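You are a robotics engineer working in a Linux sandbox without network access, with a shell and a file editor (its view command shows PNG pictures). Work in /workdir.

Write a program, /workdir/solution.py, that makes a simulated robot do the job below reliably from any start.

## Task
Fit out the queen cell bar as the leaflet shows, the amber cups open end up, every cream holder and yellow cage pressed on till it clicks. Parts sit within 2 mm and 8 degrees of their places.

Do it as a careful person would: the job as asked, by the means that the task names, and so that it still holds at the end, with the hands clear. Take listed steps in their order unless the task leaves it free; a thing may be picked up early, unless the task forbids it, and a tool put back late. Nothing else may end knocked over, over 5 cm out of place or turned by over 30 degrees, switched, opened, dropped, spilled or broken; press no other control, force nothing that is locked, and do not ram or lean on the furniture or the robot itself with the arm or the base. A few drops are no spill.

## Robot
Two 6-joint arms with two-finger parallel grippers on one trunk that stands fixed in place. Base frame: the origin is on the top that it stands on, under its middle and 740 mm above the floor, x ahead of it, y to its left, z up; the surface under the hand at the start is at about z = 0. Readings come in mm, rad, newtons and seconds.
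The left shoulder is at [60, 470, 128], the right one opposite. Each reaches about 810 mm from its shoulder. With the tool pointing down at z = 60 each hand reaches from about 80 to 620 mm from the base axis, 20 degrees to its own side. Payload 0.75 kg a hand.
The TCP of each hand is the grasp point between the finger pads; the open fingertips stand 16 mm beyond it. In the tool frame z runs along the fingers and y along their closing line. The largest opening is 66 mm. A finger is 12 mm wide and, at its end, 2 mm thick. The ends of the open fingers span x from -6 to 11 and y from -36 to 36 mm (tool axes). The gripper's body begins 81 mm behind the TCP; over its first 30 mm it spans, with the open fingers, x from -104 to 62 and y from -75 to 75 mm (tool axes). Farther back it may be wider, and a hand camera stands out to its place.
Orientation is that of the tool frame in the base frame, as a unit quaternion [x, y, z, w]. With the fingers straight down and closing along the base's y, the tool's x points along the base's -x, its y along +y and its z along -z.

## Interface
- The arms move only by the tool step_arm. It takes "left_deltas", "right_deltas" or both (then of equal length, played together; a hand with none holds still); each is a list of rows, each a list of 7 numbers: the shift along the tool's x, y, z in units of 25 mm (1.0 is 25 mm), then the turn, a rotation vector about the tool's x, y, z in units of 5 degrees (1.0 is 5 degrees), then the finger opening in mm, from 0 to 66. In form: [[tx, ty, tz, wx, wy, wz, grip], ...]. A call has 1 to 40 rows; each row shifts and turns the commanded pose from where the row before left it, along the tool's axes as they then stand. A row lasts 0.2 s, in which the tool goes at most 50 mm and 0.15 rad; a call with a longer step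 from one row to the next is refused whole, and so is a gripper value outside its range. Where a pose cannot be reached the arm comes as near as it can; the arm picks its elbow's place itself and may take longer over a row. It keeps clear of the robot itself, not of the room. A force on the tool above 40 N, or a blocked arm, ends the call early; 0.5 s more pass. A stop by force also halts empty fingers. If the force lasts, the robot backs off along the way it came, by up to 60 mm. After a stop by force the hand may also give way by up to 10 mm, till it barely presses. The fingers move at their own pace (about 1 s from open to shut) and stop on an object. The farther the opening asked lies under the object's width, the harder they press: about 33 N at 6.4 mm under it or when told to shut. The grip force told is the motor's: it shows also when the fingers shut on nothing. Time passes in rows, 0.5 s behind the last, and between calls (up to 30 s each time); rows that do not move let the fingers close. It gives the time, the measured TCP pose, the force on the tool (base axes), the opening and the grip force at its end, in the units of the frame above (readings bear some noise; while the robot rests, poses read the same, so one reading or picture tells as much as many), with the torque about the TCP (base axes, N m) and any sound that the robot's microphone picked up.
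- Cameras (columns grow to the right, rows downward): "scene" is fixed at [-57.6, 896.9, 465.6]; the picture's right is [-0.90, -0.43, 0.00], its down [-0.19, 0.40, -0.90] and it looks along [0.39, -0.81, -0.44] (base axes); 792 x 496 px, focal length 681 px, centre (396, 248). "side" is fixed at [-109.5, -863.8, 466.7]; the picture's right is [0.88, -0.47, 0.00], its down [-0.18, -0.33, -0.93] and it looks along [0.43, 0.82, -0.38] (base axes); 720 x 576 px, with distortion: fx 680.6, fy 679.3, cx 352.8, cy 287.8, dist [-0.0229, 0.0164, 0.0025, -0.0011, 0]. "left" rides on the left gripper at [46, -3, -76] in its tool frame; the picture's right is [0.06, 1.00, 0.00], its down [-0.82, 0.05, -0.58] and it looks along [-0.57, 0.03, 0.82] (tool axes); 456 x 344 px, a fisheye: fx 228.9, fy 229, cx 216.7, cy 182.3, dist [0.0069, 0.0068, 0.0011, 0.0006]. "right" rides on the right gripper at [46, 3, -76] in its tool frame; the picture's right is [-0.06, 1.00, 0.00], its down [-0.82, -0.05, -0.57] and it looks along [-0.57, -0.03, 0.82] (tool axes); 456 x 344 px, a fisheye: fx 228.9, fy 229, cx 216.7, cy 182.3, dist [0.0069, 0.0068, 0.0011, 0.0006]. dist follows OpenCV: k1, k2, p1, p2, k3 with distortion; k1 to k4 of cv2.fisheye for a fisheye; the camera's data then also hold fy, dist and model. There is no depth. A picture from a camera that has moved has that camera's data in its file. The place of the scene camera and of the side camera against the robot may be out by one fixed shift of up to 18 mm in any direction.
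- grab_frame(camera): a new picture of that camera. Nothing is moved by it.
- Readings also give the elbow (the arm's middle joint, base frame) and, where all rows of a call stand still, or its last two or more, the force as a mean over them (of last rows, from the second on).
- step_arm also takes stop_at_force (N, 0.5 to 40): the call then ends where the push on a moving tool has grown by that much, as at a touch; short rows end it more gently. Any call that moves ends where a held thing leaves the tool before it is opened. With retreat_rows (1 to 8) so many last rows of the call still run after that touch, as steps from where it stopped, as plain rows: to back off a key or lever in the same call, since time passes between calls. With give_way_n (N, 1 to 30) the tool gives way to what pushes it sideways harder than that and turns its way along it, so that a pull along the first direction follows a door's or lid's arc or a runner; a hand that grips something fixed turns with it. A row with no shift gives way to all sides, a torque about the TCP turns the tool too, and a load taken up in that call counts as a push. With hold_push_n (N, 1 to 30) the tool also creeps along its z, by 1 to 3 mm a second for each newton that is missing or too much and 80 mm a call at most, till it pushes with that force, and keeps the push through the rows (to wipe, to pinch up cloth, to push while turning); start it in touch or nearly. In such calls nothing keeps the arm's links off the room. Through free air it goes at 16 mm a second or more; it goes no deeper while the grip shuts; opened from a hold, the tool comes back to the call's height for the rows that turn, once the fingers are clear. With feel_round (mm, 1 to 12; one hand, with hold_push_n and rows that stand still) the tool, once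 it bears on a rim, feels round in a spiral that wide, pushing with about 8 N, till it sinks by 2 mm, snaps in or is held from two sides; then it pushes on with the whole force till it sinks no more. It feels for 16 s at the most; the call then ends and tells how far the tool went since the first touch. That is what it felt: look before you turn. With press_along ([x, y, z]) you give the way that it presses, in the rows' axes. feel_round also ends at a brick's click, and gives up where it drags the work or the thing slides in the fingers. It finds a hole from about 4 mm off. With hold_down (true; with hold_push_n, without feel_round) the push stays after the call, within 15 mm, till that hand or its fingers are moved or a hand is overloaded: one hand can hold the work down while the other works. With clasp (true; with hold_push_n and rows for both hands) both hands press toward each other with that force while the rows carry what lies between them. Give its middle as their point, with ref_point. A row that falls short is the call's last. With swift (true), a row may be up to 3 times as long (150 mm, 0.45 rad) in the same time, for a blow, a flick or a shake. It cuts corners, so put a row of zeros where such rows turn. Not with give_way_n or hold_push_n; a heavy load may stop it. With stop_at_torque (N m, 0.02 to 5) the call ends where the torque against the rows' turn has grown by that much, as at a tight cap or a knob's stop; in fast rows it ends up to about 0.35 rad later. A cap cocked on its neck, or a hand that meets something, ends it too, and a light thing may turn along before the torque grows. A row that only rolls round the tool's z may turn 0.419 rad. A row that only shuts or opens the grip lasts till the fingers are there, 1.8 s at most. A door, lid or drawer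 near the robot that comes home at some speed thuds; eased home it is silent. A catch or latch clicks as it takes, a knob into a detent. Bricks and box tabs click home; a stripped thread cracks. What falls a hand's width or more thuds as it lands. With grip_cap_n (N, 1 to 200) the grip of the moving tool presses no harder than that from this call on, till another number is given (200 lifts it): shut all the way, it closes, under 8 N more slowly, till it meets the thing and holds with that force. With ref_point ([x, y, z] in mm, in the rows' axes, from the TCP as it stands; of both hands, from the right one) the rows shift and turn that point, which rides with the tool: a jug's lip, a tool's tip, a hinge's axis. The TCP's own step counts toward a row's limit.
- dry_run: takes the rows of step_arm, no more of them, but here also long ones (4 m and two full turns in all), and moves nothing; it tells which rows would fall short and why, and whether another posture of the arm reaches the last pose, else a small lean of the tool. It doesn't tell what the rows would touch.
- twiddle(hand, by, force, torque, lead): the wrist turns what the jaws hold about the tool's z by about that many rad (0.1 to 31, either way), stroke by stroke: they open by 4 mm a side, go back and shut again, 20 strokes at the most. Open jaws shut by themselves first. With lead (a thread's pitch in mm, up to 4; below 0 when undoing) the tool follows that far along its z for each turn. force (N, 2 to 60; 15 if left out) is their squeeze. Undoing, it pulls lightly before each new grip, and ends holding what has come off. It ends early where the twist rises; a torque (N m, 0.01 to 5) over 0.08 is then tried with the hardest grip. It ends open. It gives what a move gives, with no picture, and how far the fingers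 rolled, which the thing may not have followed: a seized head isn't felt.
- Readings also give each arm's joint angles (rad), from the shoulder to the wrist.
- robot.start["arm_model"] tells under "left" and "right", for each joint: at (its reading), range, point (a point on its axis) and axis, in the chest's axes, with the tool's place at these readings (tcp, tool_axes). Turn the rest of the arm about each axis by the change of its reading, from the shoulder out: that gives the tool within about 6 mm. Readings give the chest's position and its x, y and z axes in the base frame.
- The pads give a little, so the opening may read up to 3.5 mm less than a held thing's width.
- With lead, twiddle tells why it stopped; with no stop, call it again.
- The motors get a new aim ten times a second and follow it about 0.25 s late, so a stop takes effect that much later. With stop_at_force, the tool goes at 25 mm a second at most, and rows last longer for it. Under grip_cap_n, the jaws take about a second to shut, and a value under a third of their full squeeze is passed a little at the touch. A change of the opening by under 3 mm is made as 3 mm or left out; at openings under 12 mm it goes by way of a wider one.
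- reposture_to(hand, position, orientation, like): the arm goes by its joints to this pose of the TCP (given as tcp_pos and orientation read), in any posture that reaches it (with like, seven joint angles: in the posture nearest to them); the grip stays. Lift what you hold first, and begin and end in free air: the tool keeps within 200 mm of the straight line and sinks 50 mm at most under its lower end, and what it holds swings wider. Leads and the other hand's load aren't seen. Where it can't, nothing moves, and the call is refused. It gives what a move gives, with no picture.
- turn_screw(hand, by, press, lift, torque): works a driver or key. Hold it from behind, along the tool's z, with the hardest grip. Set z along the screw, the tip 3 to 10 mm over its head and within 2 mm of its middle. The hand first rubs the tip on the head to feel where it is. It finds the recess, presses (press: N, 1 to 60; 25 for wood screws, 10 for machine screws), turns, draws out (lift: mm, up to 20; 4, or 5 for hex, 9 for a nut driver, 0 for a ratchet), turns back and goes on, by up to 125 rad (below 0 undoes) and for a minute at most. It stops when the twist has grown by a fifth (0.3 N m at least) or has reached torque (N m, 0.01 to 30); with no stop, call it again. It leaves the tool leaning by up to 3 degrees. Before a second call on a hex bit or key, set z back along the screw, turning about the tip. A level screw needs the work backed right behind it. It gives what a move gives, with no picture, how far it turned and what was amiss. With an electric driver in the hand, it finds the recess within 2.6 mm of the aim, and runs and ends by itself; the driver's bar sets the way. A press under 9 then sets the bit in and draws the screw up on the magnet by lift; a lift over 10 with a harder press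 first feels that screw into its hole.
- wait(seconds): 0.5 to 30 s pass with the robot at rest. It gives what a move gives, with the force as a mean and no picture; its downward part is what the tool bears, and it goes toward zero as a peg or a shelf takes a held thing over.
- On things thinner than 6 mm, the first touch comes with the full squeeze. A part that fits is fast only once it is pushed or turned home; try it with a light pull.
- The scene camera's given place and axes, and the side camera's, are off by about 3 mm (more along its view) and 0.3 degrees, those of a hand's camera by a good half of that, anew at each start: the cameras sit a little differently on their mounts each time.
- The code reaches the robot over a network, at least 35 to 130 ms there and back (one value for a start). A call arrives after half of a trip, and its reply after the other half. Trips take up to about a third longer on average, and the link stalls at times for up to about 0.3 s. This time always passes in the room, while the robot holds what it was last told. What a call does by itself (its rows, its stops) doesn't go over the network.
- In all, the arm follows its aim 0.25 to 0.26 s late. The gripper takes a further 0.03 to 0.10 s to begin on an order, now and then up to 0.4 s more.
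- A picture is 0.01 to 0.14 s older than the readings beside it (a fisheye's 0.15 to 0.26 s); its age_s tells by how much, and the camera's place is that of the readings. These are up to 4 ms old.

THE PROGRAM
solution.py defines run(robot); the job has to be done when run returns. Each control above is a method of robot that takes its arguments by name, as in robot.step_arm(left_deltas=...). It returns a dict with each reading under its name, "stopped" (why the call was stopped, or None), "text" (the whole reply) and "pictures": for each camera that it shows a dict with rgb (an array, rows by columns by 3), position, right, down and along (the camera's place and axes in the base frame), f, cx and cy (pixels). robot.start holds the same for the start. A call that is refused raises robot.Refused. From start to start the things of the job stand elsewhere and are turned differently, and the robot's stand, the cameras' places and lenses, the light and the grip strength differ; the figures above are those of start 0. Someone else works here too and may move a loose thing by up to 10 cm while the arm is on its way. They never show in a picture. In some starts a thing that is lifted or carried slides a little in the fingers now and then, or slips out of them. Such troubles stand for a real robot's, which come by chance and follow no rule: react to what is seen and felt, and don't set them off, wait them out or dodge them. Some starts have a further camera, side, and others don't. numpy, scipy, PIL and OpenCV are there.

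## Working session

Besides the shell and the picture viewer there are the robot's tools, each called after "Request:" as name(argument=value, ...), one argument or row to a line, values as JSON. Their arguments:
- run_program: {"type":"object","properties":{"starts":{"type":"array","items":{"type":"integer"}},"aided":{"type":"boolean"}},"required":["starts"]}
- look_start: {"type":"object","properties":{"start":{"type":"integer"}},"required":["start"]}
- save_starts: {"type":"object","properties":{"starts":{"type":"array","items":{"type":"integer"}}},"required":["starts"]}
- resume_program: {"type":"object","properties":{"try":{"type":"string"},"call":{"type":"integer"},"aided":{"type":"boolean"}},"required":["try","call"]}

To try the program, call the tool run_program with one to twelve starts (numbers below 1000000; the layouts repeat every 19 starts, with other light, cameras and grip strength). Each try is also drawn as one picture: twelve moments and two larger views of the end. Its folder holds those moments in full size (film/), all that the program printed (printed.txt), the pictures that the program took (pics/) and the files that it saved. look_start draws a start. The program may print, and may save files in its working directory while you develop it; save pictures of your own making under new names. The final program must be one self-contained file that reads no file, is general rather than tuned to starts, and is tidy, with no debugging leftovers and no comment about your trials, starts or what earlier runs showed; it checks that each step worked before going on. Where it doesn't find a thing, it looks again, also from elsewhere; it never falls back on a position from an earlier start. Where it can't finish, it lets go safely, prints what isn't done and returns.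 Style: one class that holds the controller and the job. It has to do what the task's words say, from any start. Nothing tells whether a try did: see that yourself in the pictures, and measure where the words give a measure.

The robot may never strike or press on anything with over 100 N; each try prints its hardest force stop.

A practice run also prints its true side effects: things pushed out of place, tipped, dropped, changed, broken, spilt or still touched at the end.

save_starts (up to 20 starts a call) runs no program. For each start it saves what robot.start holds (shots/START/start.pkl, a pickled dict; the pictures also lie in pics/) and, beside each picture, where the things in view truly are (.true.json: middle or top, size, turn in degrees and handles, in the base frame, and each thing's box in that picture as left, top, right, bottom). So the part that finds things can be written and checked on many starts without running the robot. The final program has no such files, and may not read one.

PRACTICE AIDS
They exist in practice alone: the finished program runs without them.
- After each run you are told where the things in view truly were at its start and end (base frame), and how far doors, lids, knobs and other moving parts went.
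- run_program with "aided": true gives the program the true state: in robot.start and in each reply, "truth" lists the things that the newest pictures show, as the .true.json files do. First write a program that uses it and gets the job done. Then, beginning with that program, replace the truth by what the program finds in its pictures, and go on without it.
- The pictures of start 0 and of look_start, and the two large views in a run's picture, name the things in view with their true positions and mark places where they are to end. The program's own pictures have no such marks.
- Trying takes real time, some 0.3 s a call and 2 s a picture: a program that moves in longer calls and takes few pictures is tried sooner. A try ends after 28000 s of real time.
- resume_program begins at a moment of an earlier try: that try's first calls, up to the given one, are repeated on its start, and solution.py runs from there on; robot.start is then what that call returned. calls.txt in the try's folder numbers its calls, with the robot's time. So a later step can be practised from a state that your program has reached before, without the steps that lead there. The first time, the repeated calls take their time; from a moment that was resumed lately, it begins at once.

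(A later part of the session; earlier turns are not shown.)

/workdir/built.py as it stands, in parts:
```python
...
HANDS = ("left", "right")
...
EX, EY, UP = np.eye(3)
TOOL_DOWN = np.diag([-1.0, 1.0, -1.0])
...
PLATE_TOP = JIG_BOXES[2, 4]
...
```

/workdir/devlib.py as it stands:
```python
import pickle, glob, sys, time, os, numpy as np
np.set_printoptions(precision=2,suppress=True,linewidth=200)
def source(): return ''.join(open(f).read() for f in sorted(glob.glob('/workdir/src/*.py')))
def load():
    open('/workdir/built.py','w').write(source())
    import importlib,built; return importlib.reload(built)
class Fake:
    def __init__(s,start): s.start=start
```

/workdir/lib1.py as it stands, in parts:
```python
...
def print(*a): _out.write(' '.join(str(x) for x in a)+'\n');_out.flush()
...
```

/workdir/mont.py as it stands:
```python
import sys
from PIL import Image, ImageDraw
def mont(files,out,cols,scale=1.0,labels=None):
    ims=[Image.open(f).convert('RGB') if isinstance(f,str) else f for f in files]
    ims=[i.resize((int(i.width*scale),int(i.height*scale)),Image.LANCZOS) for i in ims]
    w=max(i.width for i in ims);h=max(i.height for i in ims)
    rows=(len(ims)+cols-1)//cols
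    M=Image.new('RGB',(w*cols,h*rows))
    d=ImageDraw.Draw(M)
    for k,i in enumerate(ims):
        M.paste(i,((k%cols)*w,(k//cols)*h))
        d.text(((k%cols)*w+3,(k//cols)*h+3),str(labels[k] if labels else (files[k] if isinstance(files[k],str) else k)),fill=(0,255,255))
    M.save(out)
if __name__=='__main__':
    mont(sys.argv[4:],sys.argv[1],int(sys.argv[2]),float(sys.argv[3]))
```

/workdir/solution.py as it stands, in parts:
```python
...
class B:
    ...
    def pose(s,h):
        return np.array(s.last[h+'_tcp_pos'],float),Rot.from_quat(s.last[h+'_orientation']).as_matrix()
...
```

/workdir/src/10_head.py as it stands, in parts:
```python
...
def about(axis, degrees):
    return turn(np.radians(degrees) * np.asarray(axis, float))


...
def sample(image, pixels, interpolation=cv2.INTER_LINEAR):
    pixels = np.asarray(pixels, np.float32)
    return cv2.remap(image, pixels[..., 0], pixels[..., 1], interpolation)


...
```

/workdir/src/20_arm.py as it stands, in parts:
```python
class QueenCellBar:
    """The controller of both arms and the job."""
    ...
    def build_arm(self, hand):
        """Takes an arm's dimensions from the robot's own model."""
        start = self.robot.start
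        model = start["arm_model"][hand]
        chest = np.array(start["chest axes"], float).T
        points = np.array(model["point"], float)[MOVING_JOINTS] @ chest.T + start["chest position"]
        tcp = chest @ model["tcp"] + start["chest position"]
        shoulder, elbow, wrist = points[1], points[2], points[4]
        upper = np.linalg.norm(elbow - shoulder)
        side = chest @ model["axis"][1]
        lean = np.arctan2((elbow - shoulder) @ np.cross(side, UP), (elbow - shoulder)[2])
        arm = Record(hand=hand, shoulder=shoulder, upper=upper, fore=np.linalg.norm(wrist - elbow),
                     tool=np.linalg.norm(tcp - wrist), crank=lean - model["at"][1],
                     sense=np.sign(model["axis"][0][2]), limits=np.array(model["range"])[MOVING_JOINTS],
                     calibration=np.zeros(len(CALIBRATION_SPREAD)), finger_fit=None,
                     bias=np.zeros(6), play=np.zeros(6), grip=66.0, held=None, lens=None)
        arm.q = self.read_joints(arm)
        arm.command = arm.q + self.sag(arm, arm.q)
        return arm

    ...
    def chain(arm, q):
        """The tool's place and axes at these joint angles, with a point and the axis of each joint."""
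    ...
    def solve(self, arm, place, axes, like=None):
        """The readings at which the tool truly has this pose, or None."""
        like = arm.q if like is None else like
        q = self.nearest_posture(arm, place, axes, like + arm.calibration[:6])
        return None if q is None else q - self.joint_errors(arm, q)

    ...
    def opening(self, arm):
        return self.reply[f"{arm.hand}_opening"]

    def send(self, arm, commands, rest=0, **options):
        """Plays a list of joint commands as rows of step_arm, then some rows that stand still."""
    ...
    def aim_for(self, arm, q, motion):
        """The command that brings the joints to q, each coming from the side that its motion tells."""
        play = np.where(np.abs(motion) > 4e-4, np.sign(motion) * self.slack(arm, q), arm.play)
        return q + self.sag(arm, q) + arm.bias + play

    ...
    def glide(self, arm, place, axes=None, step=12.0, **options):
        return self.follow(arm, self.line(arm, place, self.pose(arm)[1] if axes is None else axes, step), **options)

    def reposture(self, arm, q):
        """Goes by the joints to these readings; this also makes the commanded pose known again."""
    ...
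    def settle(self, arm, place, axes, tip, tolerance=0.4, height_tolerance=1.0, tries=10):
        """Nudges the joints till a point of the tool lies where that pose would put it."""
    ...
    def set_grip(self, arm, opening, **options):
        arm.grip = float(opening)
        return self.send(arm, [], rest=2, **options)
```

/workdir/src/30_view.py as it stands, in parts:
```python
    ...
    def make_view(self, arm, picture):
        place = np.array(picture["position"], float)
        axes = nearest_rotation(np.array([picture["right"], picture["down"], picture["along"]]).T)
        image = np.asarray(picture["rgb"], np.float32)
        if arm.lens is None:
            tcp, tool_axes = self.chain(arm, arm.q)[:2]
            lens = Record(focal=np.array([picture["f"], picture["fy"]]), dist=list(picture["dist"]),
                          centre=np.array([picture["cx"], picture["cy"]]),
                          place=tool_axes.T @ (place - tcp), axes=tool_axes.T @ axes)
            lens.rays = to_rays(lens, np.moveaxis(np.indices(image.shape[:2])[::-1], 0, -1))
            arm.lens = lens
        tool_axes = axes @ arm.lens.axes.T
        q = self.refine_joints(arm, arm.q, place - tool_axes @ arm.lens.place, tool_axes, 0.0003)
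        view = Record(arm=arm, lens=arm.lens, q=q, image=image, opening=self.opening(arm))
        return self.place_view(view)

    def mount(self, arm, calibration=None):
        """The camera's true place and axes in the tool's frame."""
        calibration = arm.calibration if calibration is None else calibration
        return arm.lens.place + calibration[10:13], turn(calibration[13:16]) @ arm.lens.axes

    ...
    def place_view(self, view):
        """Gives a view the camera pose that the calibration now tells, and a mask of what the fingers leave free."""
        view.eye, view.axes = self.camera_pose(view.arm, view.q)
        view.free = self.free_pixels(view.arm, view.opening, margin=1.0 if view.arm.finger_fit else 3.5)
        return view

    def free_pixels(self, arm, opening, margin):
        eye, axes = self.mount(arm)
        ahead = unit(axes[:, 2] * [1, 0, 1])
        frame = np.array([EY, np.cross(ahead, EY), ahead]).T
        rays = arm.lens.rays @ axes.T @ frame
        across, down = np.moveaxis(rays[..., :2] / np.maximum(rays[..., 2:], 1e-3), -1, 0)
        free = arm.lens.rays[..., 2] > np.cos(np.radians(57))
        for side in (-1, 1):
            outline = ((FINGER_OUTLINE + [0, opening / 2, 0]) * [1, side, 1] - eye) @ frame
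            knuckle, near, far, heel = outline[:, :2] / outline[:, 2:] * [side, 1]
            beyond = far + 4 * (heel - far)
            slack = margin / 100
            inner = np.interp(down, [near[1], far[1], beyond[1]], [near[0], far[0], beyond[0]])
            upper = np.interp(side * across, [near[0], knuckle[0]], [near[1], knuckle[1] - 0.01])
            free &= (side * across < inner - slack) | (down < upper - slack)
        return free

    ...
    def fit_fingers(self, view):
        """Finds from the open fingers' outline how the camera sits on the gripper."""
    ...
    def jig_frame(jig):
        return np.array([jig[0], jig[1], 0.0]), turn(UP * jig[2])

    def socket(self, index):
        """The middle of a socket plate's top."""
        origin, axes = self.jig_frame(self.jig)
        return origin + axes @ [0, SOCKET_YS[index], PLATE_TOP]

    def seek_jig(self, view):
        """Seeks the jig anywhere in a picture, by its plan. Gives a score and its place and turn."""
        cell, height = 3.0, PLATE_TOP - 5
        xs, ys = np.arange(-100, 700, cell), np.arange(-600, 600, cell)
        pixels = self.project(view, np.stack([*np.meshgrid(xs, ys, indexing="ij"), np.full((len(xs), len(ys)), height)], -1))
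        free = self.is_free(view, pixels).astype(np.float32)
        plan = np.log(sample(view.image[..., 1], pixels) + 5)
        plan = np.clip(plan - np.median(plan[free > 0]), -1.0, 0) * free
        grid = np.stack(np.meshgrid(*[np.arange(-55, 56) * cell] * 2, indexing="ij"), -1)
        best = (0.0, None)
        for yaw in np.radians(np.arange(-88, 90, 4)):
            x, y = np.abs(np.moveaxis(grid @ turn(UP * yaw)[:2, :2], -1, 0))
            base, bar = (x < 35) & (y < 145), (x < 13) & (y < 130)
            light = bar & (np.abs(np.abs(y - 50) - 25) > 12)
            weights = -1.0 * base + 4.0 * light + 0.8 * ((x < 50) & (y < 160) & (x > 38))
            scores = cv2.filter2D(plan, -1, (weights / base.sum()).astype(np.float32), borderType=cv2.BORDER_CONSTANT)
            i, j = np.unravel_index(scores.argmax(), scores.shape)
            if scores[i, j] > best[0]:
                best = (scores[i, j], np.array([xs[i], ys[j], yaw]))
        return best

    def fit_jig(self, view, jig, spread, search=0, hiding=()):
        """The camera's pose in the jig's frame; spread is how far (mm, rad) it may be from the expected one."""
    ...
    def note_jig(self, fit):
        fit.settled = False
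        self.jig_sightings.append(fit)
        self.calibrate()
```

View /workdir/v/a.png

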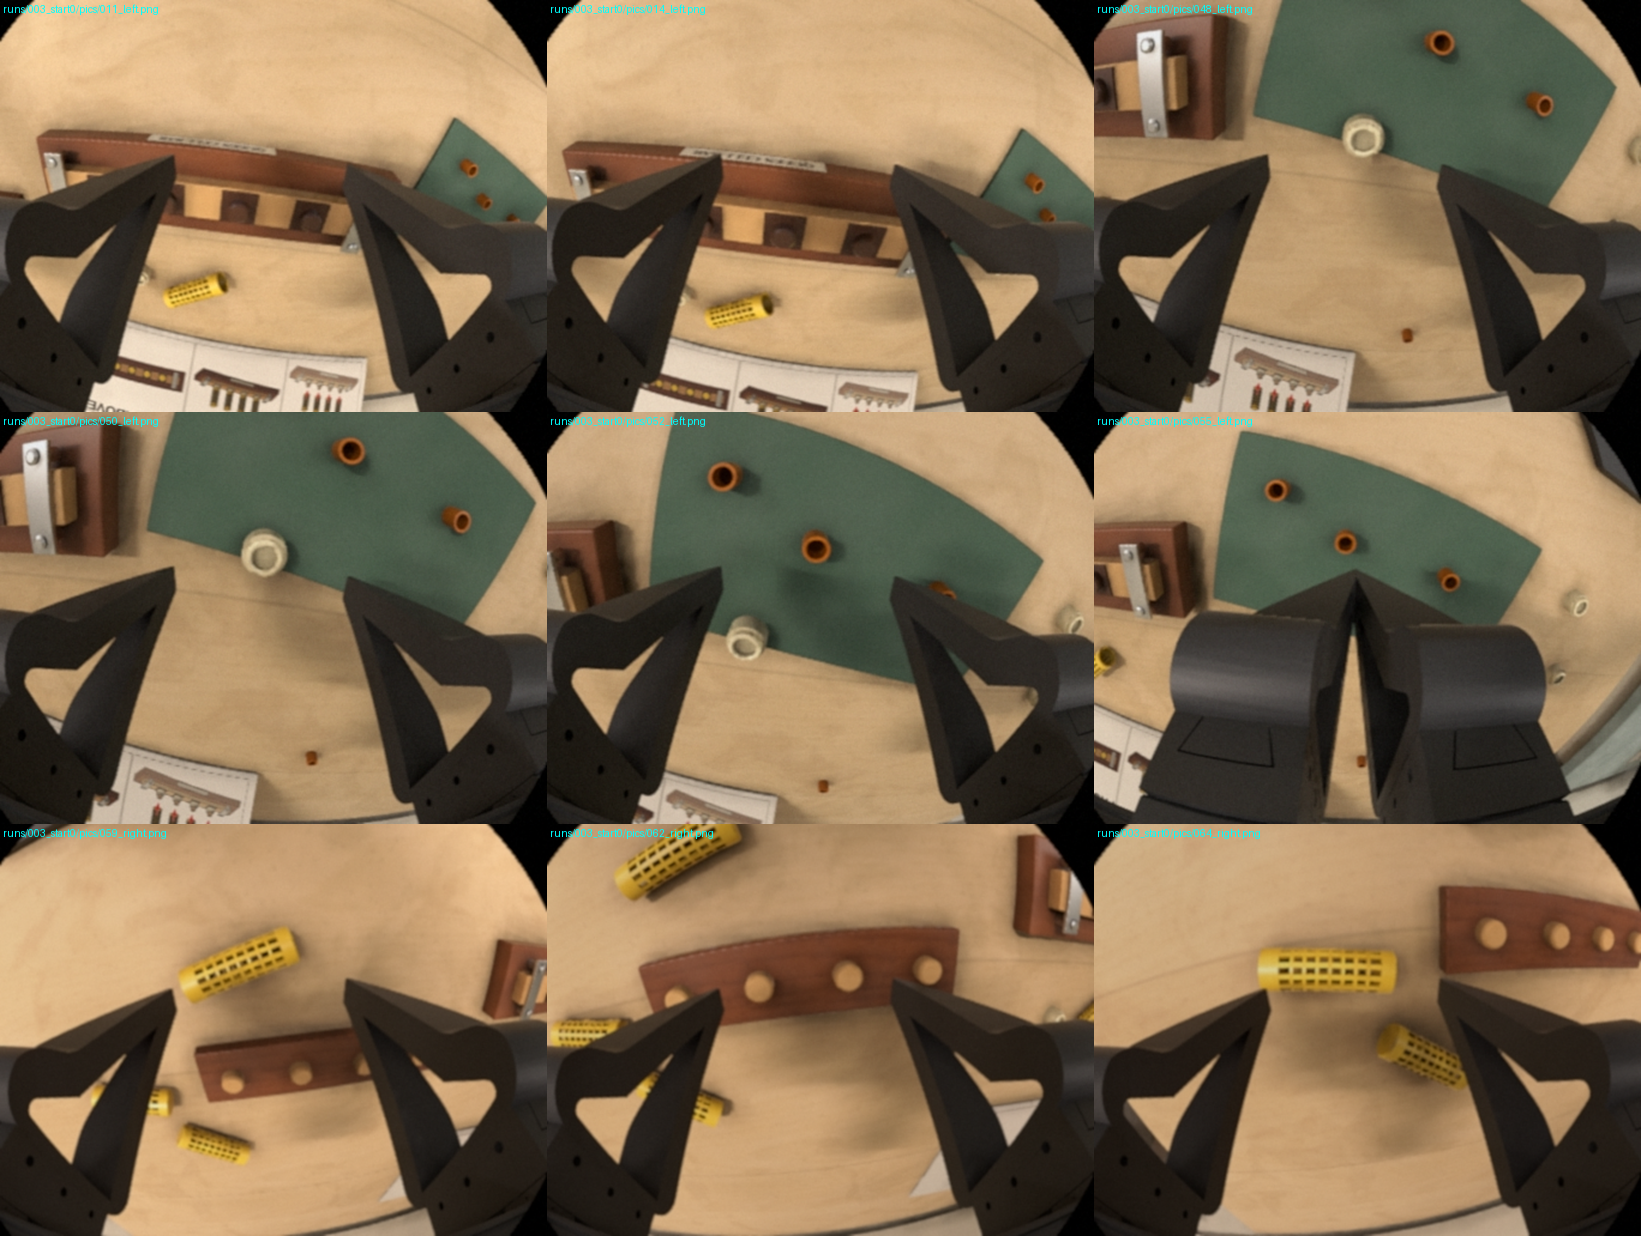

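```bash
cd /workdir && cat e2.py; cat fg2.py; python3 - <<'E'
import pickle
s=pickle.load(open('shots/0/start.pkl','rb'))
print(s.keys()); print(s['arm_model']['left'])
E
```

```text
def run(robot):
    b=B(robot)
    rng=np.random.default_rng(1)
    J=np.array([315,0,30.])
    try:
        for h,sg in (('left',1),('right',-1)):
            o='right' if h=='left' else 'left'
            b.move(o,[300,-sg*420,250],DOWN)
            for i in range(36):
                y=sg*rng.uniform(20,260) if i%2 else sg*rng.uniform(0,100)
                yaw=rng.uniform(-50,50)+ (-sg*30)
                tilt=rng.uniform(-35,20) if i%3==0 else rng.uniform(-10,10)
                roll=rng.uniform(-15,15)
                p=[rng.uniform(230,380),y,rng.uniform(100,200)]
                if abs(y)<100 and i%4==0: p[2]=85
                R=rz(yaw)@DOWN@ry(tilt)@rx(roll)
                b.move(h,p,R,still=1); b.pic(h)
    finally: b.save()
from devlib import *
M=load()
# finger outline from all start pictures
F=[]
for it in range(1):
  for s in range(19):
    st=pickle.load(open(f'shots/{s}/start.pkl','rb'));J=M.QueenCellBar(Fake(st))
    for h,a in J.arms.items():
        v=J.make_view(a,st['pictures'][h]);f=J.fit_fingers(v)
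        if s==0: print(a.upper,a.fore,a.tool,a.crank,a.q,J.chain(a,a.q)[0],st[h+'_tcp_pos'])
        F.append(np.r_[a.lens.place,f.x[:3],np.degrees(f.x[3:]),f.count,f.share,a.lens.place+f.x[:3]])
F=np.array(F)
for k in(0,1): print(F[k::2].mean(0),F[k::2].std(0),sep='\n')
print(F[:10])
dict_keys(['stopped', 'text', 't', 'left_tcp_pos', 'left_orientation', 'left_ft_force', 'left_moment', 'left_opening', 'left_grasp_force', 'left_joint angles', 'left_elbow', 'right_tcp_pos', 'right_orientation', 'right_ft_force', 'right_moment', 'right_opening', 'right_grasp_force', 'right_joint angles', 'right_elbow', 'chest position', 'chest axes', 'pictures', 'arm_model'])
{'at': [0.63565, -0.19111, 0.0, 1.60884, -0.00035, 1.74376, 0.63181], 'range': [[-3.05433, 3.05433], [-1.81514, 1.22173], [0.0, 0.0], [0.03491, 3.10669], [-3.05433, 3.05433], [-1.8326, 2.19911], [-3.05433, 3.05433]], 'point': [[60.0, 470.0, -48.0], [60.0, 470.0, 0.0], [60.0, 470.0, 0.0], [61.2, 469.1, 305.9], [220.2, 351.8, 336.4], [299.8, 293.1, 351.7], [298.1, 294.4, 246.9]], 'axis': [[0.0, 0.0, -1.0], [0.5937, 0.8047, 0.0], [0.0, 0.0, 0.0], [0.5937, 0.8047, 0.0], [-0.7953, 0.5867, -0.1526], [0.5936, 0.8047, 0.0004], [0.0157, -0.0121, 0.9998]], 'slides': [False, False, False, False, False, False, False], 'tcp': [296.7, 295.5, 152.0], 'tool_axes': [[-0.9999, 0.0028, 0.0149], [0.003, 0.9999, 0.012], [-0.0149, 0.0121, -0.9998]]}
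```

```bash
cd /workdir && cat > dev.py <<'E'


# ---------------- dev helpers
import pickle, time, sys, traceback, builtins
np.set_printoptions(precision=2,suppress=True,linewidth=200)
_out=open('out.txt','w')
def print(*a,**k): builtins.print(*a,file=_out,flush=True)
def tool_axes(yaw,tilt=0,roll=0): return about(UP,yaw)@TOOL_DOWN@about(EY,tilt)@about(EX,roll)
class Spy:
    def __init__(s,robot):
        s.r=robot; s.start=robot.start; s.Refused=robot.Refused; s.n=0; s.truth=robot.start.get('truth'); s.t=0
    def __getattr__(s,name):
        f=getattr(s.r,name)
        def g(**k):
            rep=f(**k); s.n+=1
            if name=='grab_frame' and 'truth' in rep: s.truth=rep['truth']
            if 't' in rep: s.t=rep['t']
            return rep
        return g
class Dev(QueenCellBar):
    def __init__(s,robot):
        super().__init__(Spy(robot)); s.views=[]
    def look(s,arm,*a,**k):
        v=super().look(arm,*a,**k)
        s.views.append(dict(hand=arm.hand,q=v.q,image=v.image.astype(np.uint8),opening=v.opening,call=s.robot.n,truth=s.robot.truth,
                            cal=arm.calibration.copy(),jig=None if s.jig is None else s.jig.copy(),tag=getattr(s,'tag','')))
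        return v
    def dump(s):
        pickle.dump(dict(views=s.views,start={k:v for k,v in s.robot.start.items()},
            lens={h:vars(a.lens) for h,a in s.arms.items() if a.lens},cal={h:a.calibration for h,a in s.arms.items()},jig=s.jig),open('log.pkl','wb'))
    def things(s,name):
        return [t for t in s.robot.truth if name in t['name']]
    def rep(s,arm,tag=''):
        r=s.reply;h=arm.hand
        snd=[l for l in r['text'].split('\n') if 'sound' in l.lower() or 'click' in l.lower()]
        print(f'[{s.robot.n}] t={r["t"]:.1f}',tag,'tcp',s.pose(arm)[0],'cmd-read',s.chain(arm,arm.command)[0]-s.chain(arm,arm.q)[0],'F',r[h+'_ft_force'],'op',r[h+'_opening'],r[h+'_grasp_force'],r['stopped'],snd)
def run(robot):
    d=Dev(robot)
    try: experiment(d)
    except Exception: print(traceback.format_exc())
    finally: d.dump()
E
cat > mk.py <<'E'
import sys
from devlib import source
open('/workdir/solution.py','w').write(source()+open('/workdir/dev.py').read()+''.join(open(f).read() for f in sys.argv[1:]))
E
cat > x0.py <<'E'
def startup(d,hands=HANDS):
    for arm in d.arms.values():
        d.reposture(arm,arm.q)
        v=d.look(arm); arm.finger_fit=d.fit_fingers(v); arm.calibration[10:]=arm.finger_fit.x
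    for arm in d.arms.values():
        sg=np.sign(arm.shoulder[1])
        d.glide(arm,np.array([250,sg*380,250.]),tool_axes(0),step=30)
    for hand in hands:
        arm=d.arms[hand]; sg=np.sign(arm.shoulder[1])
        if d.jig is None:
            d.glide(arm,np.array([280,sg*30,220.]),tool_axes(0,20),step=30)
            v=d.look(arm); score,jig=d.seek_jig(v); print('seek',score,jig); d.jig=jig
        first=True
        for yaw,tilt,roll,y,dist in [(-30,10,0,0,200),(0,0,0,40,150),(20,-30,0,0,150),(-50,-40,10,-40,170),(-90,20,-15,30,180),(-130,0,0,40,180),(-60,25,20,60,140),(-20,-50,-10,0,130)]:
            axes=tool_axes(sg*yaw,tilt,sg*roll)
            o,ja=d.jig_frame(d.jig); target=o+ja@[0,sg*y,PLATE_TOP]
            eye,cam=d.mount(arm)
            ray=about(EY,-12 if tilt>-20 else -22)@UP
            place=target-axes@(eye+ray*dist)
            try: d.glide(arm,place,axes,step=30)
            except Setback as e: print('unreach');continue
            v=d.look(arm)
            n=sum(f.arm is arm for f in d.jig_sightings)
            fit=d.fit_jig(v,d.jig,(15,0.1) if n<3 else (4,0.02),search=30 if n<3 else 10)
            if fit is None: print('nofit');continue
            o,ja=d.jig_frame(d.jig)
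            pre=o+ja@fit.eye-v.eye
            d.note_jig(fit)
            print(hand,place,'q',arm.q,'n',fit.count,'share %.2f'%fit.share,'pre',pre,'jig',d.jig)
        print(hand,np.degrees(arm.calibration[:6]),arm.calibration[6:10]*1e3,arm.calibration[10:13],np.degrees(arm.calibration[13:]),[round(f.misfit,1) for f in d.jig_sightings])
        d.glide(arm,d.pose(arm)[0]+[0,0,80],tool_axes(0),step=30)
        d.glide(arm,np.array([250,sg*380,250.]),tool_axes(0),step=30)
E
cat > x1.py <<'E'
def experiment(d):
    startup(d)
    arm=d.arms['left']; rng=np.random.default_rng(0)
    for k in range(8):
        p=np.array([rng.uniform(200,350),rng.uniform(0,300),rng.uniform(90,130)]);R=tool_axes(rng.uniform(-60,0),rng.uniform(-30,10))
        d.glide(arm,p+[0,0,30],R,step=30);d.glide(arm,p,R,step=8)
        e0=d.pose(arm)[0]-p;n=d.robot.n
        e=d.settle(arm,p,R,np.array([2.5,0,16]))
        print('settle',e0,e,d.robot.n-n,arm.bias*1e3)
E
python3 mk.py x0.py x1.py
```

```text
(no output)
```

Request:
run_program(
  starts=[0],
  aided=true,
)

```text
start 0: the program ran to its end; ended at 152 s after 122 calls; force stops 0; side effects: none; picture: runs/006_start0/film.png
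truly, at the start (base frame, mm): amber cell cup middle [529.0, 314.0, 7.0], turned -157.0 degrees; amber cell cup middle [280.0, 326.0, 12.0], turned -144.0 degrees; amber cell cup middle [267.0, 255.0, 12.0], turned -161.0 degrees; amber cell cup middle [240.0, 212.0, 12.0], turned -100.0 degrees; cream cup holder middle [359.0, 495.0, 8.0], turned -147.0 degrees; yellow roller cage middle [276.0, -359.0, 12.0], turned 105.0 degrees; cream cup holder middle [275.0, 463.0, 8.0], turned -74.0 degrees; yellow roller cage middle [422.0, -8.0, 12.0], turned -56.0 degrees; cream cup holder middle [325.0, 227.0, 13.0], turned 38.0 degrees; yellow roller cage middle [443.0, -408.0, 12.0], turned 53.0 degrees; cream cup holder middle [414.0, -68.0, 8.0], turned 120.0 degrees; yellow roller cage middle [374.0, -464.0, 12.0], turned -100.0 degrees; green parts board middle [283.0, 281.0, 3.0], turned -100.0 degrees; leaflet middle [641.0, 43.0, 133.0], turned -99.0 degrees; peg board middle [360.0, -300.0, 11.0], turned -90.0 degrees
truly, at the end (base frame, mm): amber cell cup middle [529.0, 314.0, 7.0], turned -157.0 degrees; amber cell cup middle [280.0, 326.0, 12.0], turned -144.0 degrees; amber cell cup middle [267.0, 255.0, 12.0], turned -161.0 degrees; amber cell cup middle [240.0, 212.0, 12.0], turned -100.0 degrees; cream cup holder middle [359.0, 495.0, 8.0], turned -147.0 degrees; yellow roller cage middle [276.0, -359.0, 12.0], turned 105.0 degrees; cream cup holder middle [275.0, 463.0, 8.0], turned -74.0 degrees; yellow roller cage middle [422.0, -8.0, 12.0], turned -56.0 degrees; cream cup holder middle [325.0, 227.0, 13.0], turned 38.0 degrees; yellow roller cage middle [443.0, -408.0, 12.0], turned 53.0 degrees; cream cup holder middle [414.0, -68.0, 8.0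], turned 120.0 degrees; yellow roller cage middle [374.0, -464.0, 12.0], turned -100.0 degrees; green parts board middle [283.0, 281.0, 3.0], turned -100.0 degrees; peg board middle [360.0, -300.0, 11.0], turned -90.0 degrees; leaflet middle [641.0, 43.0, 133.0], turned -99.0 degrees
```

```bash
cd /workdir && cat runs/006_start0/out.txt; head -c 600 runs/006_start0/calls.txt
```

```text
seek 0.31581655 [299.    39.    -0.07]
left [322.13  28.9  153.12] q [1.   0.75 0.69 0.09 1.87 0.5 ] n 152 share 0.60 pre [ -2.32 -15.95   3.64] jig [301.41  58.62  -0.09]
nofit
left [263.53  47.79  85.98] q [ 1.34  0.47  1.48 -0.52  1.27  1.85] n 128 share 0.70 pre [-5.45 10.96 -2.29] jig [302.56  52.69   0.  ]
left [274.81  72.04  86.72] q [ 1.05  0.1   2.14  0.32  0.2  -0.28] n 118 share 0.73 pre [1.06 0.91 2.76] jig [301.49  49.22  -0.02]
left [279.73  38.26 124.45] q [ 1.25  0.64  1.02 -0.37  1.72 -0.45] n 155 share 0.64 pre [-0.63 -0.88  0.64] jig [301.46  49.83  -0.02]
nofit
nofit
nofit
left [-0.   -0.4   0.37 -0.54 -0.12  5.03] [-0.49  0.02 -1.81 -4.29] [-1.02 -0.94 -1.35] [-0.3   0.09 -0.05] [np.float64(10.2), np.float64(26.5), np.float64(7.8), np.float64(2.9)]
unreach
nofit
right [263.11  60.12  86.22] q [ 1.39  0.92  0.65 -0.52  1.64  1.72] n 110 share 0.60 pre [-0.05 -5.35  5.67] jig [306.17  52.88  -0.01]
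right [278.66  32.84  86.59] q [ 1.19  0.36  1.75 -0.12  0.31  0.3 ] n 113 share 0.72 pre [4.31 0.94 1.94] jig [308.71  54.4   -0.  ]
unreach
nofit
unreach
nofit
right [-1.78 -0.03 -0.91  3.64  0.96 -1.19] [-0.56 -0.51  2.49  1.09] [ 0.18  0.61 -0.99] [-0.04 -0.17  0.02] [np.float64(9.6), np.float64(27.0), np.float64(8.1), np.float64(2.7), np.float64(7.2), np.float64(2.5)]
settle [ 1.17 -1.71  1.99] [0.23 0.16 0.7 ] 1 [ 1.07  7.23  6.42 -1.49 -4.71 -0.4 ]
settle [-0.36 -0.01  0.1 ] [-0.09  0.01  0.43] 5 [ -0.87   1.97   0.53   2.64 -10.3   -4.78]
settle [ 0.62 -0.77  3.26] [-0.24  0.13  0.48] 7 [-0.87  1.93 12.2   2.61 -4.8   6.  ]
settle [-1.41  3.08 -0.16] [ 0.23 -0.26  0.25] 5 [-0.08  0.79  1.02  0.14 -7.71  1.85]
settle [ 0.44 -1.2   0.74] [-0.35 -0.23  0.96] 10 [-0.08  2.91 -2.69 -1.22 -4.74 -0.56]
settle [-0.38  0.62  0.5 ] [-1.4   0.13 -0.91] 10 [ 1.8   0.35 -0.67 -2.68 -1.03  2.79]
settle [ 0.78 -1.52  1.44] [-0.07 -0.19  0.07] 5 [ 1.1   1.01  2.55  0.68 -1.   -2.51]
settle [-0.72  1.68  1.16] [-0.04 -0.04  0.51] 9 [ 1.1   4.48 -5.17 -5.53 -6.34  3.9 ]
1 0.8 s reposture_to
2 1.6 s step_arm
3 1.6 s grab_frame
4 2.5 s reposture_to
5 3.2 s step_arm
6 3.3 s grab_frame
7 4.7 s step_arm
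8 7.7 s step_arm
9 10.6 s step_arm
10 11.4 s step_arm
11 11.4 s grab_frame
12 13.9 s step_arm
13 14.6 s step_arm
14 14.7 s grab_frame
15 16.9 s step_arm
16 17.6 s step_arm
17 17.7 s grab_frame
18 19.9 s step_arm
19 20.7 s step_arm
20 20.8 s grab_frame
21 25.1 s step_arm
22 25.9 s step_arm
23 25.9 s grab_frame
24 29.9 s step_arm
25 30.6 s step_arm
26 30.7 s grab_frame
27 33.4 s step_arm
28 34.1 s step_arm
29 34.2 s grab_frame
30 38.6 s step_arm
31 39.4 s step_arm
32
```

```bash
cd /workdir && cat >> devlib.py <<'E'
from types import SimpleNamespace as Record
from PIL import Image, ImageDraw
from mont import mont
def replay(M,run):
    L=pickle.load(open(f'/workdir/runs/{run}/log.pkl','rb'))
    J=M.QueenCellBar(Fake(L['start']))
    for h,a in J.arms.items():
        if h in L['lens']: a.lens=Record(**L['lens'][h])
        a.calibration=L['cal'][h].copy(); a.finger_fit=Record(x=a.calibration[10:].copy(),information=np.diag([25,25,25,1e7,1e7,1e7]))
    J.jig=L['jig']
    V=[]
    for e in L['views']:
        a=J.arms[e['hand']]
        v=Record(arm=a,lens=a.lens,q=e['q'],image=e['image'].astype(np.float32),opening=e['opening'],e=e)
        V.append(J.place_view(v))
    return J,V,L
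def pil(v): return Image.fromarray(np.clip(v.image,0,255).astype(np.uint8))
E
python3 - <<'E'
from devlib import *
M=load();J,V,L=replay(M,'006_start0')
mont([pil(v) for v in V],'v/a.png',4,0.8)
E
```

```text
(no output)
```

View /workdir/v/a.png

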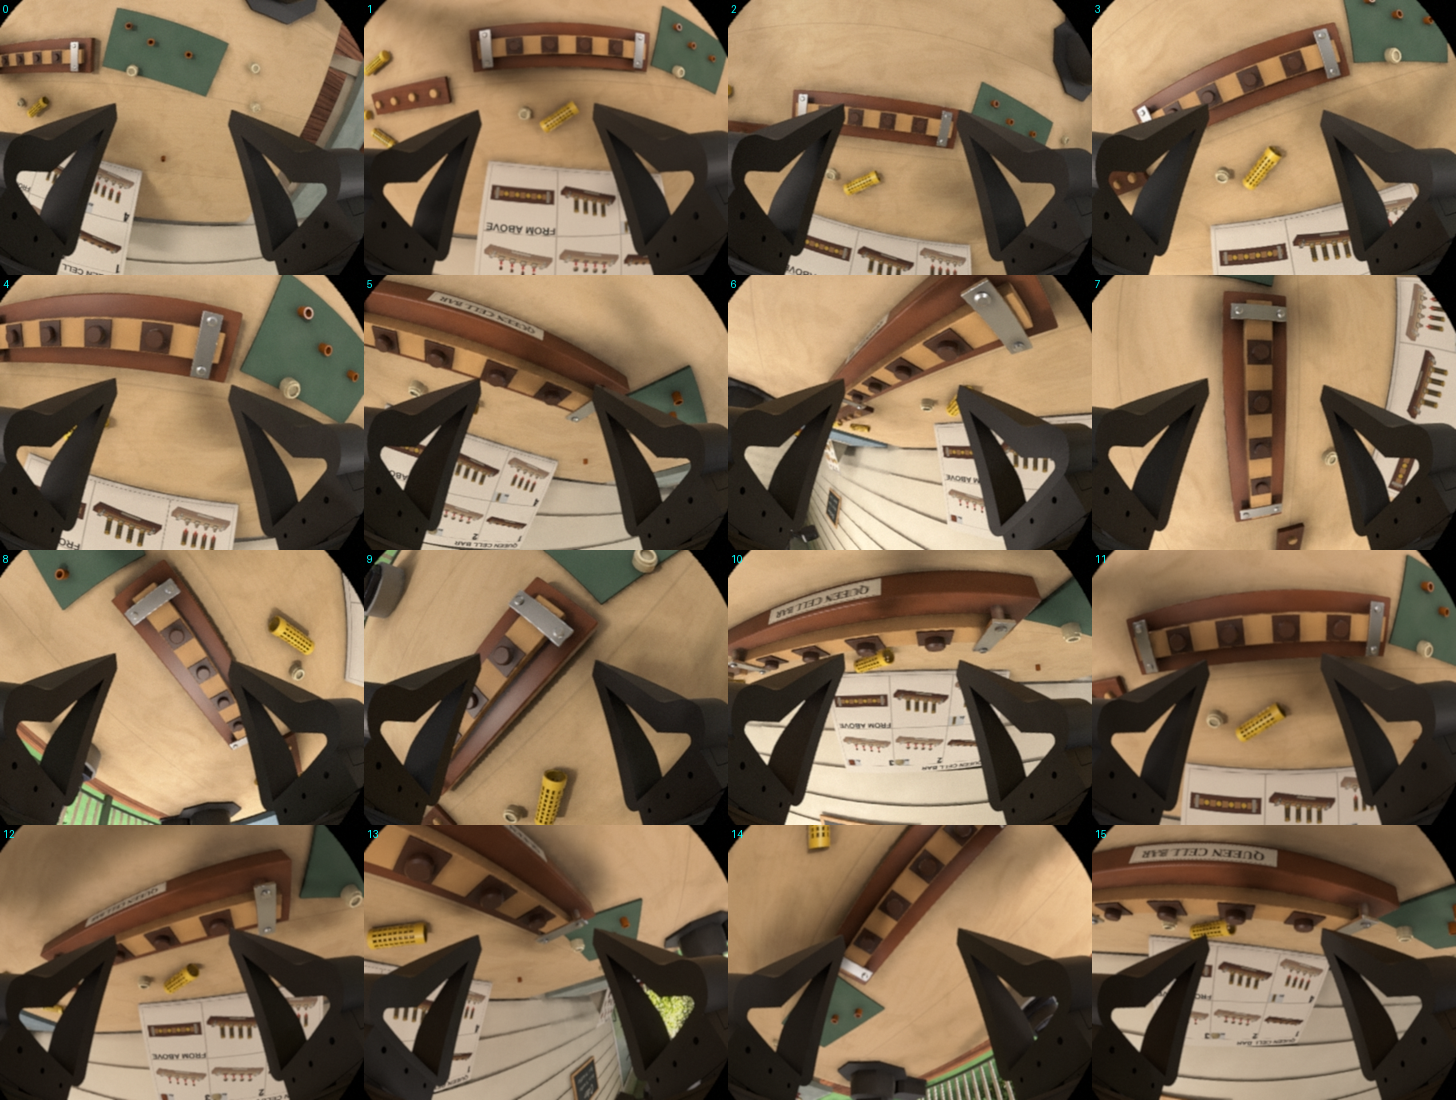

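```bash
cd /workdir && python3 - <<'E'
import re
s=open('src/30_view.py').read()
s=s.replace('''        view = Record(arm=arm, lens=arm.lens, q=q, image=image, opening=self.opening(arm))
        return self.place_view(view)
''','''        return self.place_view(Record(arm=arm, lens=arm.lens, q=q, image=image, opening=self.opening(arm)))
''')
s=s.replace('''    def free_pixels(self''','''    def tones(self, view):
        """Each pixel's lightness, redness and blueness, against those of the table."""
        red, green, blue = np.moveaxis(np.log(cv2.GaussianBlur(view.image, (0, 0), 0.7) + 6), -1, 0)
        tones = np.stack([green, red - green, blue - green], -1)
        if view.arm.table_tones is None:
            rays = view.lens.rays @ view.axes.T
            steep = tones[view.free & (rays[..., 2] < -0.75)]
            view.arm.table_tones = np.median(steep[steep[:, 0] > np.percentile(steep[:, 0], 40)], 0)
        return tones - view.arm.table_tones

    def free_pixels(self''')
s=s.replace('''        plan = np.log(sample(view.image[..., 1], pixels) + 5)
        plan = np.clip(plan - np.median(plan[free > 0]), -1.0, 0) * free
''','''        lightness, redness, _ = np.moveaxis(sample(self.tones(view), pixels), -1, 0)
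        plan = (np.clip((-lightness - 0.35) / 0.4, 0, 1) * np.clip(redness / 0.1 + 0.5, 0, 1) - 0.4) * free
''')
s=s.replace('''            weights = -1.0 * base + 4.0 * light + 0.8 * ((x < 50) & (y < 160) & (x > 38))
''','''            weights = 1.0 * base - 2.5 * light - 0.8 * ((x < 52) & (y < 175) & ((x > 39) | (y > 150)))
''')
open('src/30_view.py','w').write(s)
s=open('src/20_arm.py').read()
s=s.replace("held=None, lens=None)","held=None, lens=None, table_tones=None)")
open('src/20_arm.py','w').write(s)
E
python3 - <<'E'
from devlib import *
M=load();J,V,L=replay(M,'006_start0')
for v in V[:5]: print(J.seek_jig(v),v.arm.table_tones)
for s in range(19):
    st=pickle.load(open(f'shots/{s}/start.pkl','rb'));J=M.QueenCellBar(Fake(st))
    out=[]
    for h,a in J.arms.items():
        v=J.make_view(a,st['pictures'][h]);sc,j=J.seek_jig(v);out.append(f'{sc:.2f} {j} {a.table_tones}')
    print(s,*out,sep=' | ')
E
```

```text
(np.float32(0.35134795), array([305.,   9.,   0.])) [ 5.14  0.18 -0.29]
(np.float32(0.5707619), array([311.,   3.,   0.])) [ 5.03  0.22 -0.32]
(np.float32(0.44077787), array([308.,   3.,   0.])) [ 5.14  0.18 -0.29]
(np.float32(0.3499682), array([308.,   6.,   0.])) [ 5.14  0.18 -0.29]
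(np.float32(0.40534297), array([308.,   6.,   0.])) [ 5.14  0.18 -0.29]
0 | 0.35 [269.     0.    -0.07] [ 5.14  0.18 -0.29] | 0.49 [317.  -3.   0.] [ 4.97  0.22 -0.32]
1 | 0.15 [299.    96.    -0.07] [ 5.09  0.17 -0.3 ] | 0.11 [ 266.   -423.     -0.07] [ 5.18  0.16 -0.28]
2 | 0.14 [698.    90.    -0.14] [ 5.04  0.23 -0.31] | 0.16 [ 188.   -156.      0.07] [ 5.12  0.22 -0.31]
3 | 0.09 [506.    96.     0.28] [ 5.15  0.16 -0.28] | 0.17 [212.   -60.     0.07] [ 5.05  0.17 -0.3 ]
4 | 0.09 [542.   459.    -1.12] [ 5.31  0.2  -0.28] | 0.11 [ 434.   -222.      0.28] [ 5.19  0.19 -0.27]
5 | 0.17 [ 242. -105.    0.] [ 5.24  0.14 -0.25] | 0.48 [ 263. -102.    0.] [ 5.12  0.14 -0.24]
6 | 0.26 [311.   510.     1.54] [ 5.33  0.14 -0.23] | 0.51 [ 254. -156.    0.] [ 5.13  0.15 -0.25]
7 | 0.44 [308. -99.   0.] [ 5.18  0.18 -0.31] | 0.48 [ 293. -102.    0.] [ 5.21  0.13 -0.28]
8 | 0.17 [323.   516.     1.54] [ 5.42  0.13 -0.23] | 0.42 [ 251.   -126.     -0.07] [ 5.05  0.17 -0.24]
9 | 0.11 [485.   111.    -0.21] [ 5.3   0.18 -0.27] | 0.16 [ 299. -318.    0.] [ 5.17  0.18 -0.28]
10 | 0.10 [536.   90.   -0.7] [ 5.18  0.25 -0.32] | 0.39 [203.     6.    -0.07] [ 5.09  0.19 -0.32]
11 | 0.09 [455.   156.     0.07] [ 5.43  0.1  -0.27] | 0.36 [263. -60.   0.] [ 4.93  0.19 -0.29]
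12 | 0.18 [260.   6.   0.] [ 5.18  0.23 -0.32] | 0.24 [239. -54.   0.] [ 5.16  0.22 -0.34]
13 | 0.43 [314.   -99.     0.07] [ 5.02  0.18 -0.3 ] | 0.53 [ 305. -114.    0.] [ 5.07  0.19 -0.32]
14 | 0.16 [254.   -96.    -0.07] [ 5.08  0.15 -0.28] | 0.56 [ 224.   -141.     -0.07] [ 5.22  0.17 -0.26]
15 | 0.13 [ 251.   -138.     -0.42] [ 5.09  0.18 -0.28] | 0.56 [251. -90.   0.] [ 5.08  0.17 -0.26]
16 | 0.12 [281.   -69.     0.07] [ 5.13  0.2  -0.35] | 0.31 [ 248. -102.    0.] [ 5.08  0.23 -0.37]
17 | 0.17 [290.   570.    -1.54] [ 5.29  0.16 -0.29] | 0.15 [ 230. -114.    0.] [ 5.08  0.17 -0.27]
18 | 0.11 [239.    96.     0.63] [ 5.39  0.15 -0.3 ] | 0.49 [260.   -42.    -0.07] [ 5.3   0.14 -0.28]
```

```bash
cd /workdir && cat > x0.py <<'E'
def aim_camera(d,arm,target,axes,dist,lean=-12):
    eye,cam=d.mount(arm)
    return target-axes@(eye+about(EY,lean)@UP*dist)
def startup(d,hands=HANDS):
    for arm in d.arms.values():
        d.reposture(arm,arm.q)
        v=d.look(arm); arm.finger_fit=d.fit_fingers(v); arm.calibration[10:]=arm.finger_fit.x
    for arm in d.arms.values():
        sg=np.sign(arm.shoulder[1])
        d.glide(arm,np.array([250,sg*380,250.]),tool_axes(0),step=30)
    for hand in hands:
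        arm=d.arms[hand]; sg=np.sign(arm.shoulder[1])
        if d.jig is None:
            jig=np.array([260,-40,0.])
            for k in range(2):
                axes=tool_axes(0,-15)
                d.glide(arm,aim_camera(d,arm,np.r_[jig[:2],30],axes,260,-8),axes,step=30)
                v=d.look(arm); score,jig=d.seek_jig(v); print('seek',score,jig); d.jig=jig
        for yaw,tilt,roll,y,dist in [(0,-15,0,0,220),(-30,0,0,20,180),(0,-5,0,40,150),(20,-30,0,0,150),(-50,-40,10,-20,170),(-90,10,-15,30,180),(-130,0,0,40,180),(-60,15,20,60,150),(-10,-45,-10,0,150)]:
            axes=tool_axes(sg*yaw,tilt,sg*roll)
            o,ja=d.jig_frame(d.jig); target=o+ja@[0,sg*y,PLATE_TOP]
            place=aim_camera(d,arm,target,axes,dist,-12 if tilt>-20 else -20)
            try: d.glide(arm,place,axes,step=30)
            except Setback as e: print('unreach');continue
            v=d.look(arm)
            n=sum(f.arm is arm for f in d.jig_sightings)
            fit=d.fit_jig(v,d.jig,(15,0.1) if n<3 else (4,0.02),search=22 if n<3 else 10)
            if fit is None: print('nofit');continue
            o,ja=d.jig_frame(d.jig)
            pre=o+ja@fit.eye-v.eye
            d.note_jig(fit)
            print(hand,place,'q',arm.q,'n',fit.count,'share %.2f'%fit.share,'pre',pre,'jig',d.jig)
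        print(hand,np.degrees(arm.calibration[:6]),arm.calibration[6:10]*1e3,arm.calibration[10:13],np.degrees(arm.calibration[13:]),np.array([f.misfit for f in d.jig_sightings]))
        d.glide(arm,d.pose(arm)[0]+[0,0,80],tool_axes(0),step=30)
        d.glide(arm,np.array([250,sg*380,250.]),tool_axes(0),step=30)
TIP=np.array([2.5,0,17.])
def near(d,name,p):
    return min(d.things(name),key=lambda t:np.linalg.norm(np.array(t['centre'])-p))
def pick(d,arm,name,p,axes,tip_above_foot,width,cap=200):
    p=np.array(p,float)
    d.glide(arm,p+[0,0,110],axes,step=30); d.look(arm)
    t=near(d,name,p); c=np.array(t['centre'],float); c[2]=t['foot_top_z'][0]+tip_above_foot
    place=c-axes@TIP
    arm.grip=width+16
    d.glide(arm,place+[0,0,25],axes,step=20); d.settle(arm,place+[0,0,25],axes,TIP,1.0,2.0); d.look(arm)
    d.glide(arm,place,axes,step=6); print('settle',d.settle(arm,place,axes,TIP,0.7,1.0)); d.look(arm)
    d.set_grip(arm,0,grip_cap_n=cap); d.rep(arm,'gripped'); d.look(arm); print(near(d,name,p))
    d.glide(arm,place+[0,0,80],axes,step=10); d.rep(arm,'lifted')
    return inhand(d,arm,name)
def inhand(d,arm,name):
    d.look(arm); P,R=d.pose(arm); t=near(d,name,P); off=R.T@(np.array(t['centre'])-P); print('inhand',off,t)
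    return off
E
cat > x1.py <<'E'
def experiment(d):
    startup(d)
    arm=d.arms['left']; axes=tool_axes(-20)
    off=pick(d,arm,'holder',[325,227,13],axes,3,22)
    S=d.socket(3); print('socket',S)
    place=S+[0,0,8+14]-axes@off
    d.glide(arm,place+[0,0,50],axes,step=20); offs=[off,inhand(d,arm,'holder')]
    d.glide(arm,place,axes,step=6); offs.append(inhand(d,arm,'holder')); off=np.mean(offs,0)
    place=S+[0,0,8+11]-axes@off
    print(d.settle(arm,place,axes,off)); inhand(d,arm,'holder')
    for k in range(16):
        d.send(arm,[d.aim_for(arm,q:=d.solve(arm,place-[0,0,1.5*(k+1)],axes),q-arm.q)] if k==0 else [arm.command+d.solve(arm,place-[0,0,1.5*(k+1)],axes)-d.solve(arm,place-[0,0,1.5*k],axes)],rest=2)
        d.rep(arm,'down'); 
        if k%2: d.look(arm); print('   ',near(d,'holder',S))
        if d.reply['stopped']: break
    print(d.reply['text'])
    d.set_grip(arm,40); d.rep(arm,'open'); d.glide(arm,place+[0,0,40],axes,step=6); d.look(arm); print(near(d,'holder',S))
E
python3 mk.py x0.py x1.py
```

```text
(no output)
```

Request:
run_program(
  starts=[0],
  aided=true,
)

```text
start 0: the program ran to its end; ended at 161 s after 147 calls; force stops 0; side effects: none; picture: runs/007_start0/film.png
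truly, at the start (base frame, mm): amber cell cup middle [529.0, 314.0, 7.0], turned -157.0 degrees; amber cell cup middle [280.0, 326.0, 12.0], turned -144.0 degrees; amber cell cup middle [267.0, 255.0, 12.0], turned -161.0 degrees; amber cell cup middle [240.0, 212.0, 12.0], turned -100.0 degrees; cream cup holder middle [359.0, 495.0, 8.0], turned -147.0 degrees; yellow roller cage middle [276.0, -359.0, 12.0], turned 105.0 degrees; cream cup holder middle [275.0, 463.0, 8.0], turned -74.0 degrees; yellow roller cage middle [422.0, -8.0, 12.0], turned -56.0 degrees; cream cup holder middle [325.0, 227.0, 13.0], turned 38.0 degrees; yellow roller cage middle [443.0, -408.0, 12.0], turned 53.0 degrees; cream cup holder middle [414.0, -68.0, 8.0], turned 120.0 degrees; yellow roller cage middle [374.0, -464.0, 12.0], turned -100.0 degrees; green parts board middle [283.0, 281.0, 3.0], turned -100.0 degrees; leaflet middle [641.0, 43.0, 133.0], turned -99.0 degrees; peg board middle [360.0, -300.0, 11.0], turned -90.0 degrees
truly, at the end (base frame, mm): amber cell cup middle [529.0, 314.0, 7.0], turned -157.0 degrees; amber cell cup middle [280.0, 326.0, 12.0], turned -144.0 degrees; amber cell cup middle [267.0, 255.0, 12.0], turned -161.0 degrees; amber cell cup middle [240.0, 212.0, 12.0], turned -100.0 degrees; cream cup holder middle [359.0, 495.0, 8.0], turned -147.0 degrees; yellow roller cage middle [276.0, -359.0, 12.0], turned 105.0 degrees; cream cup holder middle [275.0, 463.0, 8.0], turned -74.0 degrees; yellow roller cage middle [422.0, -8.0, 12.0], turned -56.0 degrees; cream cup holder middle [390.0, 61.0, 8.0], turned -4.0 degrees; yellow roller cage middle [443.0, -408.0, 12.0], turned 53.0 degrees; cream cup holder middle [414.0, -68.0, 8.0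], turned 120.0 degrees; yellow roller cage middle [374.0, -464.0, 12.0], turned -100.0 degrees; green parts board middle [283.0, 281.0, 3.0], turned -100.0 degrees; peg board middle [360.0, -300.0, 11.0], turned -90.0 degrees; leaflet middle [641.0, 43.0, 133.0], turned -99.0 degrees
```

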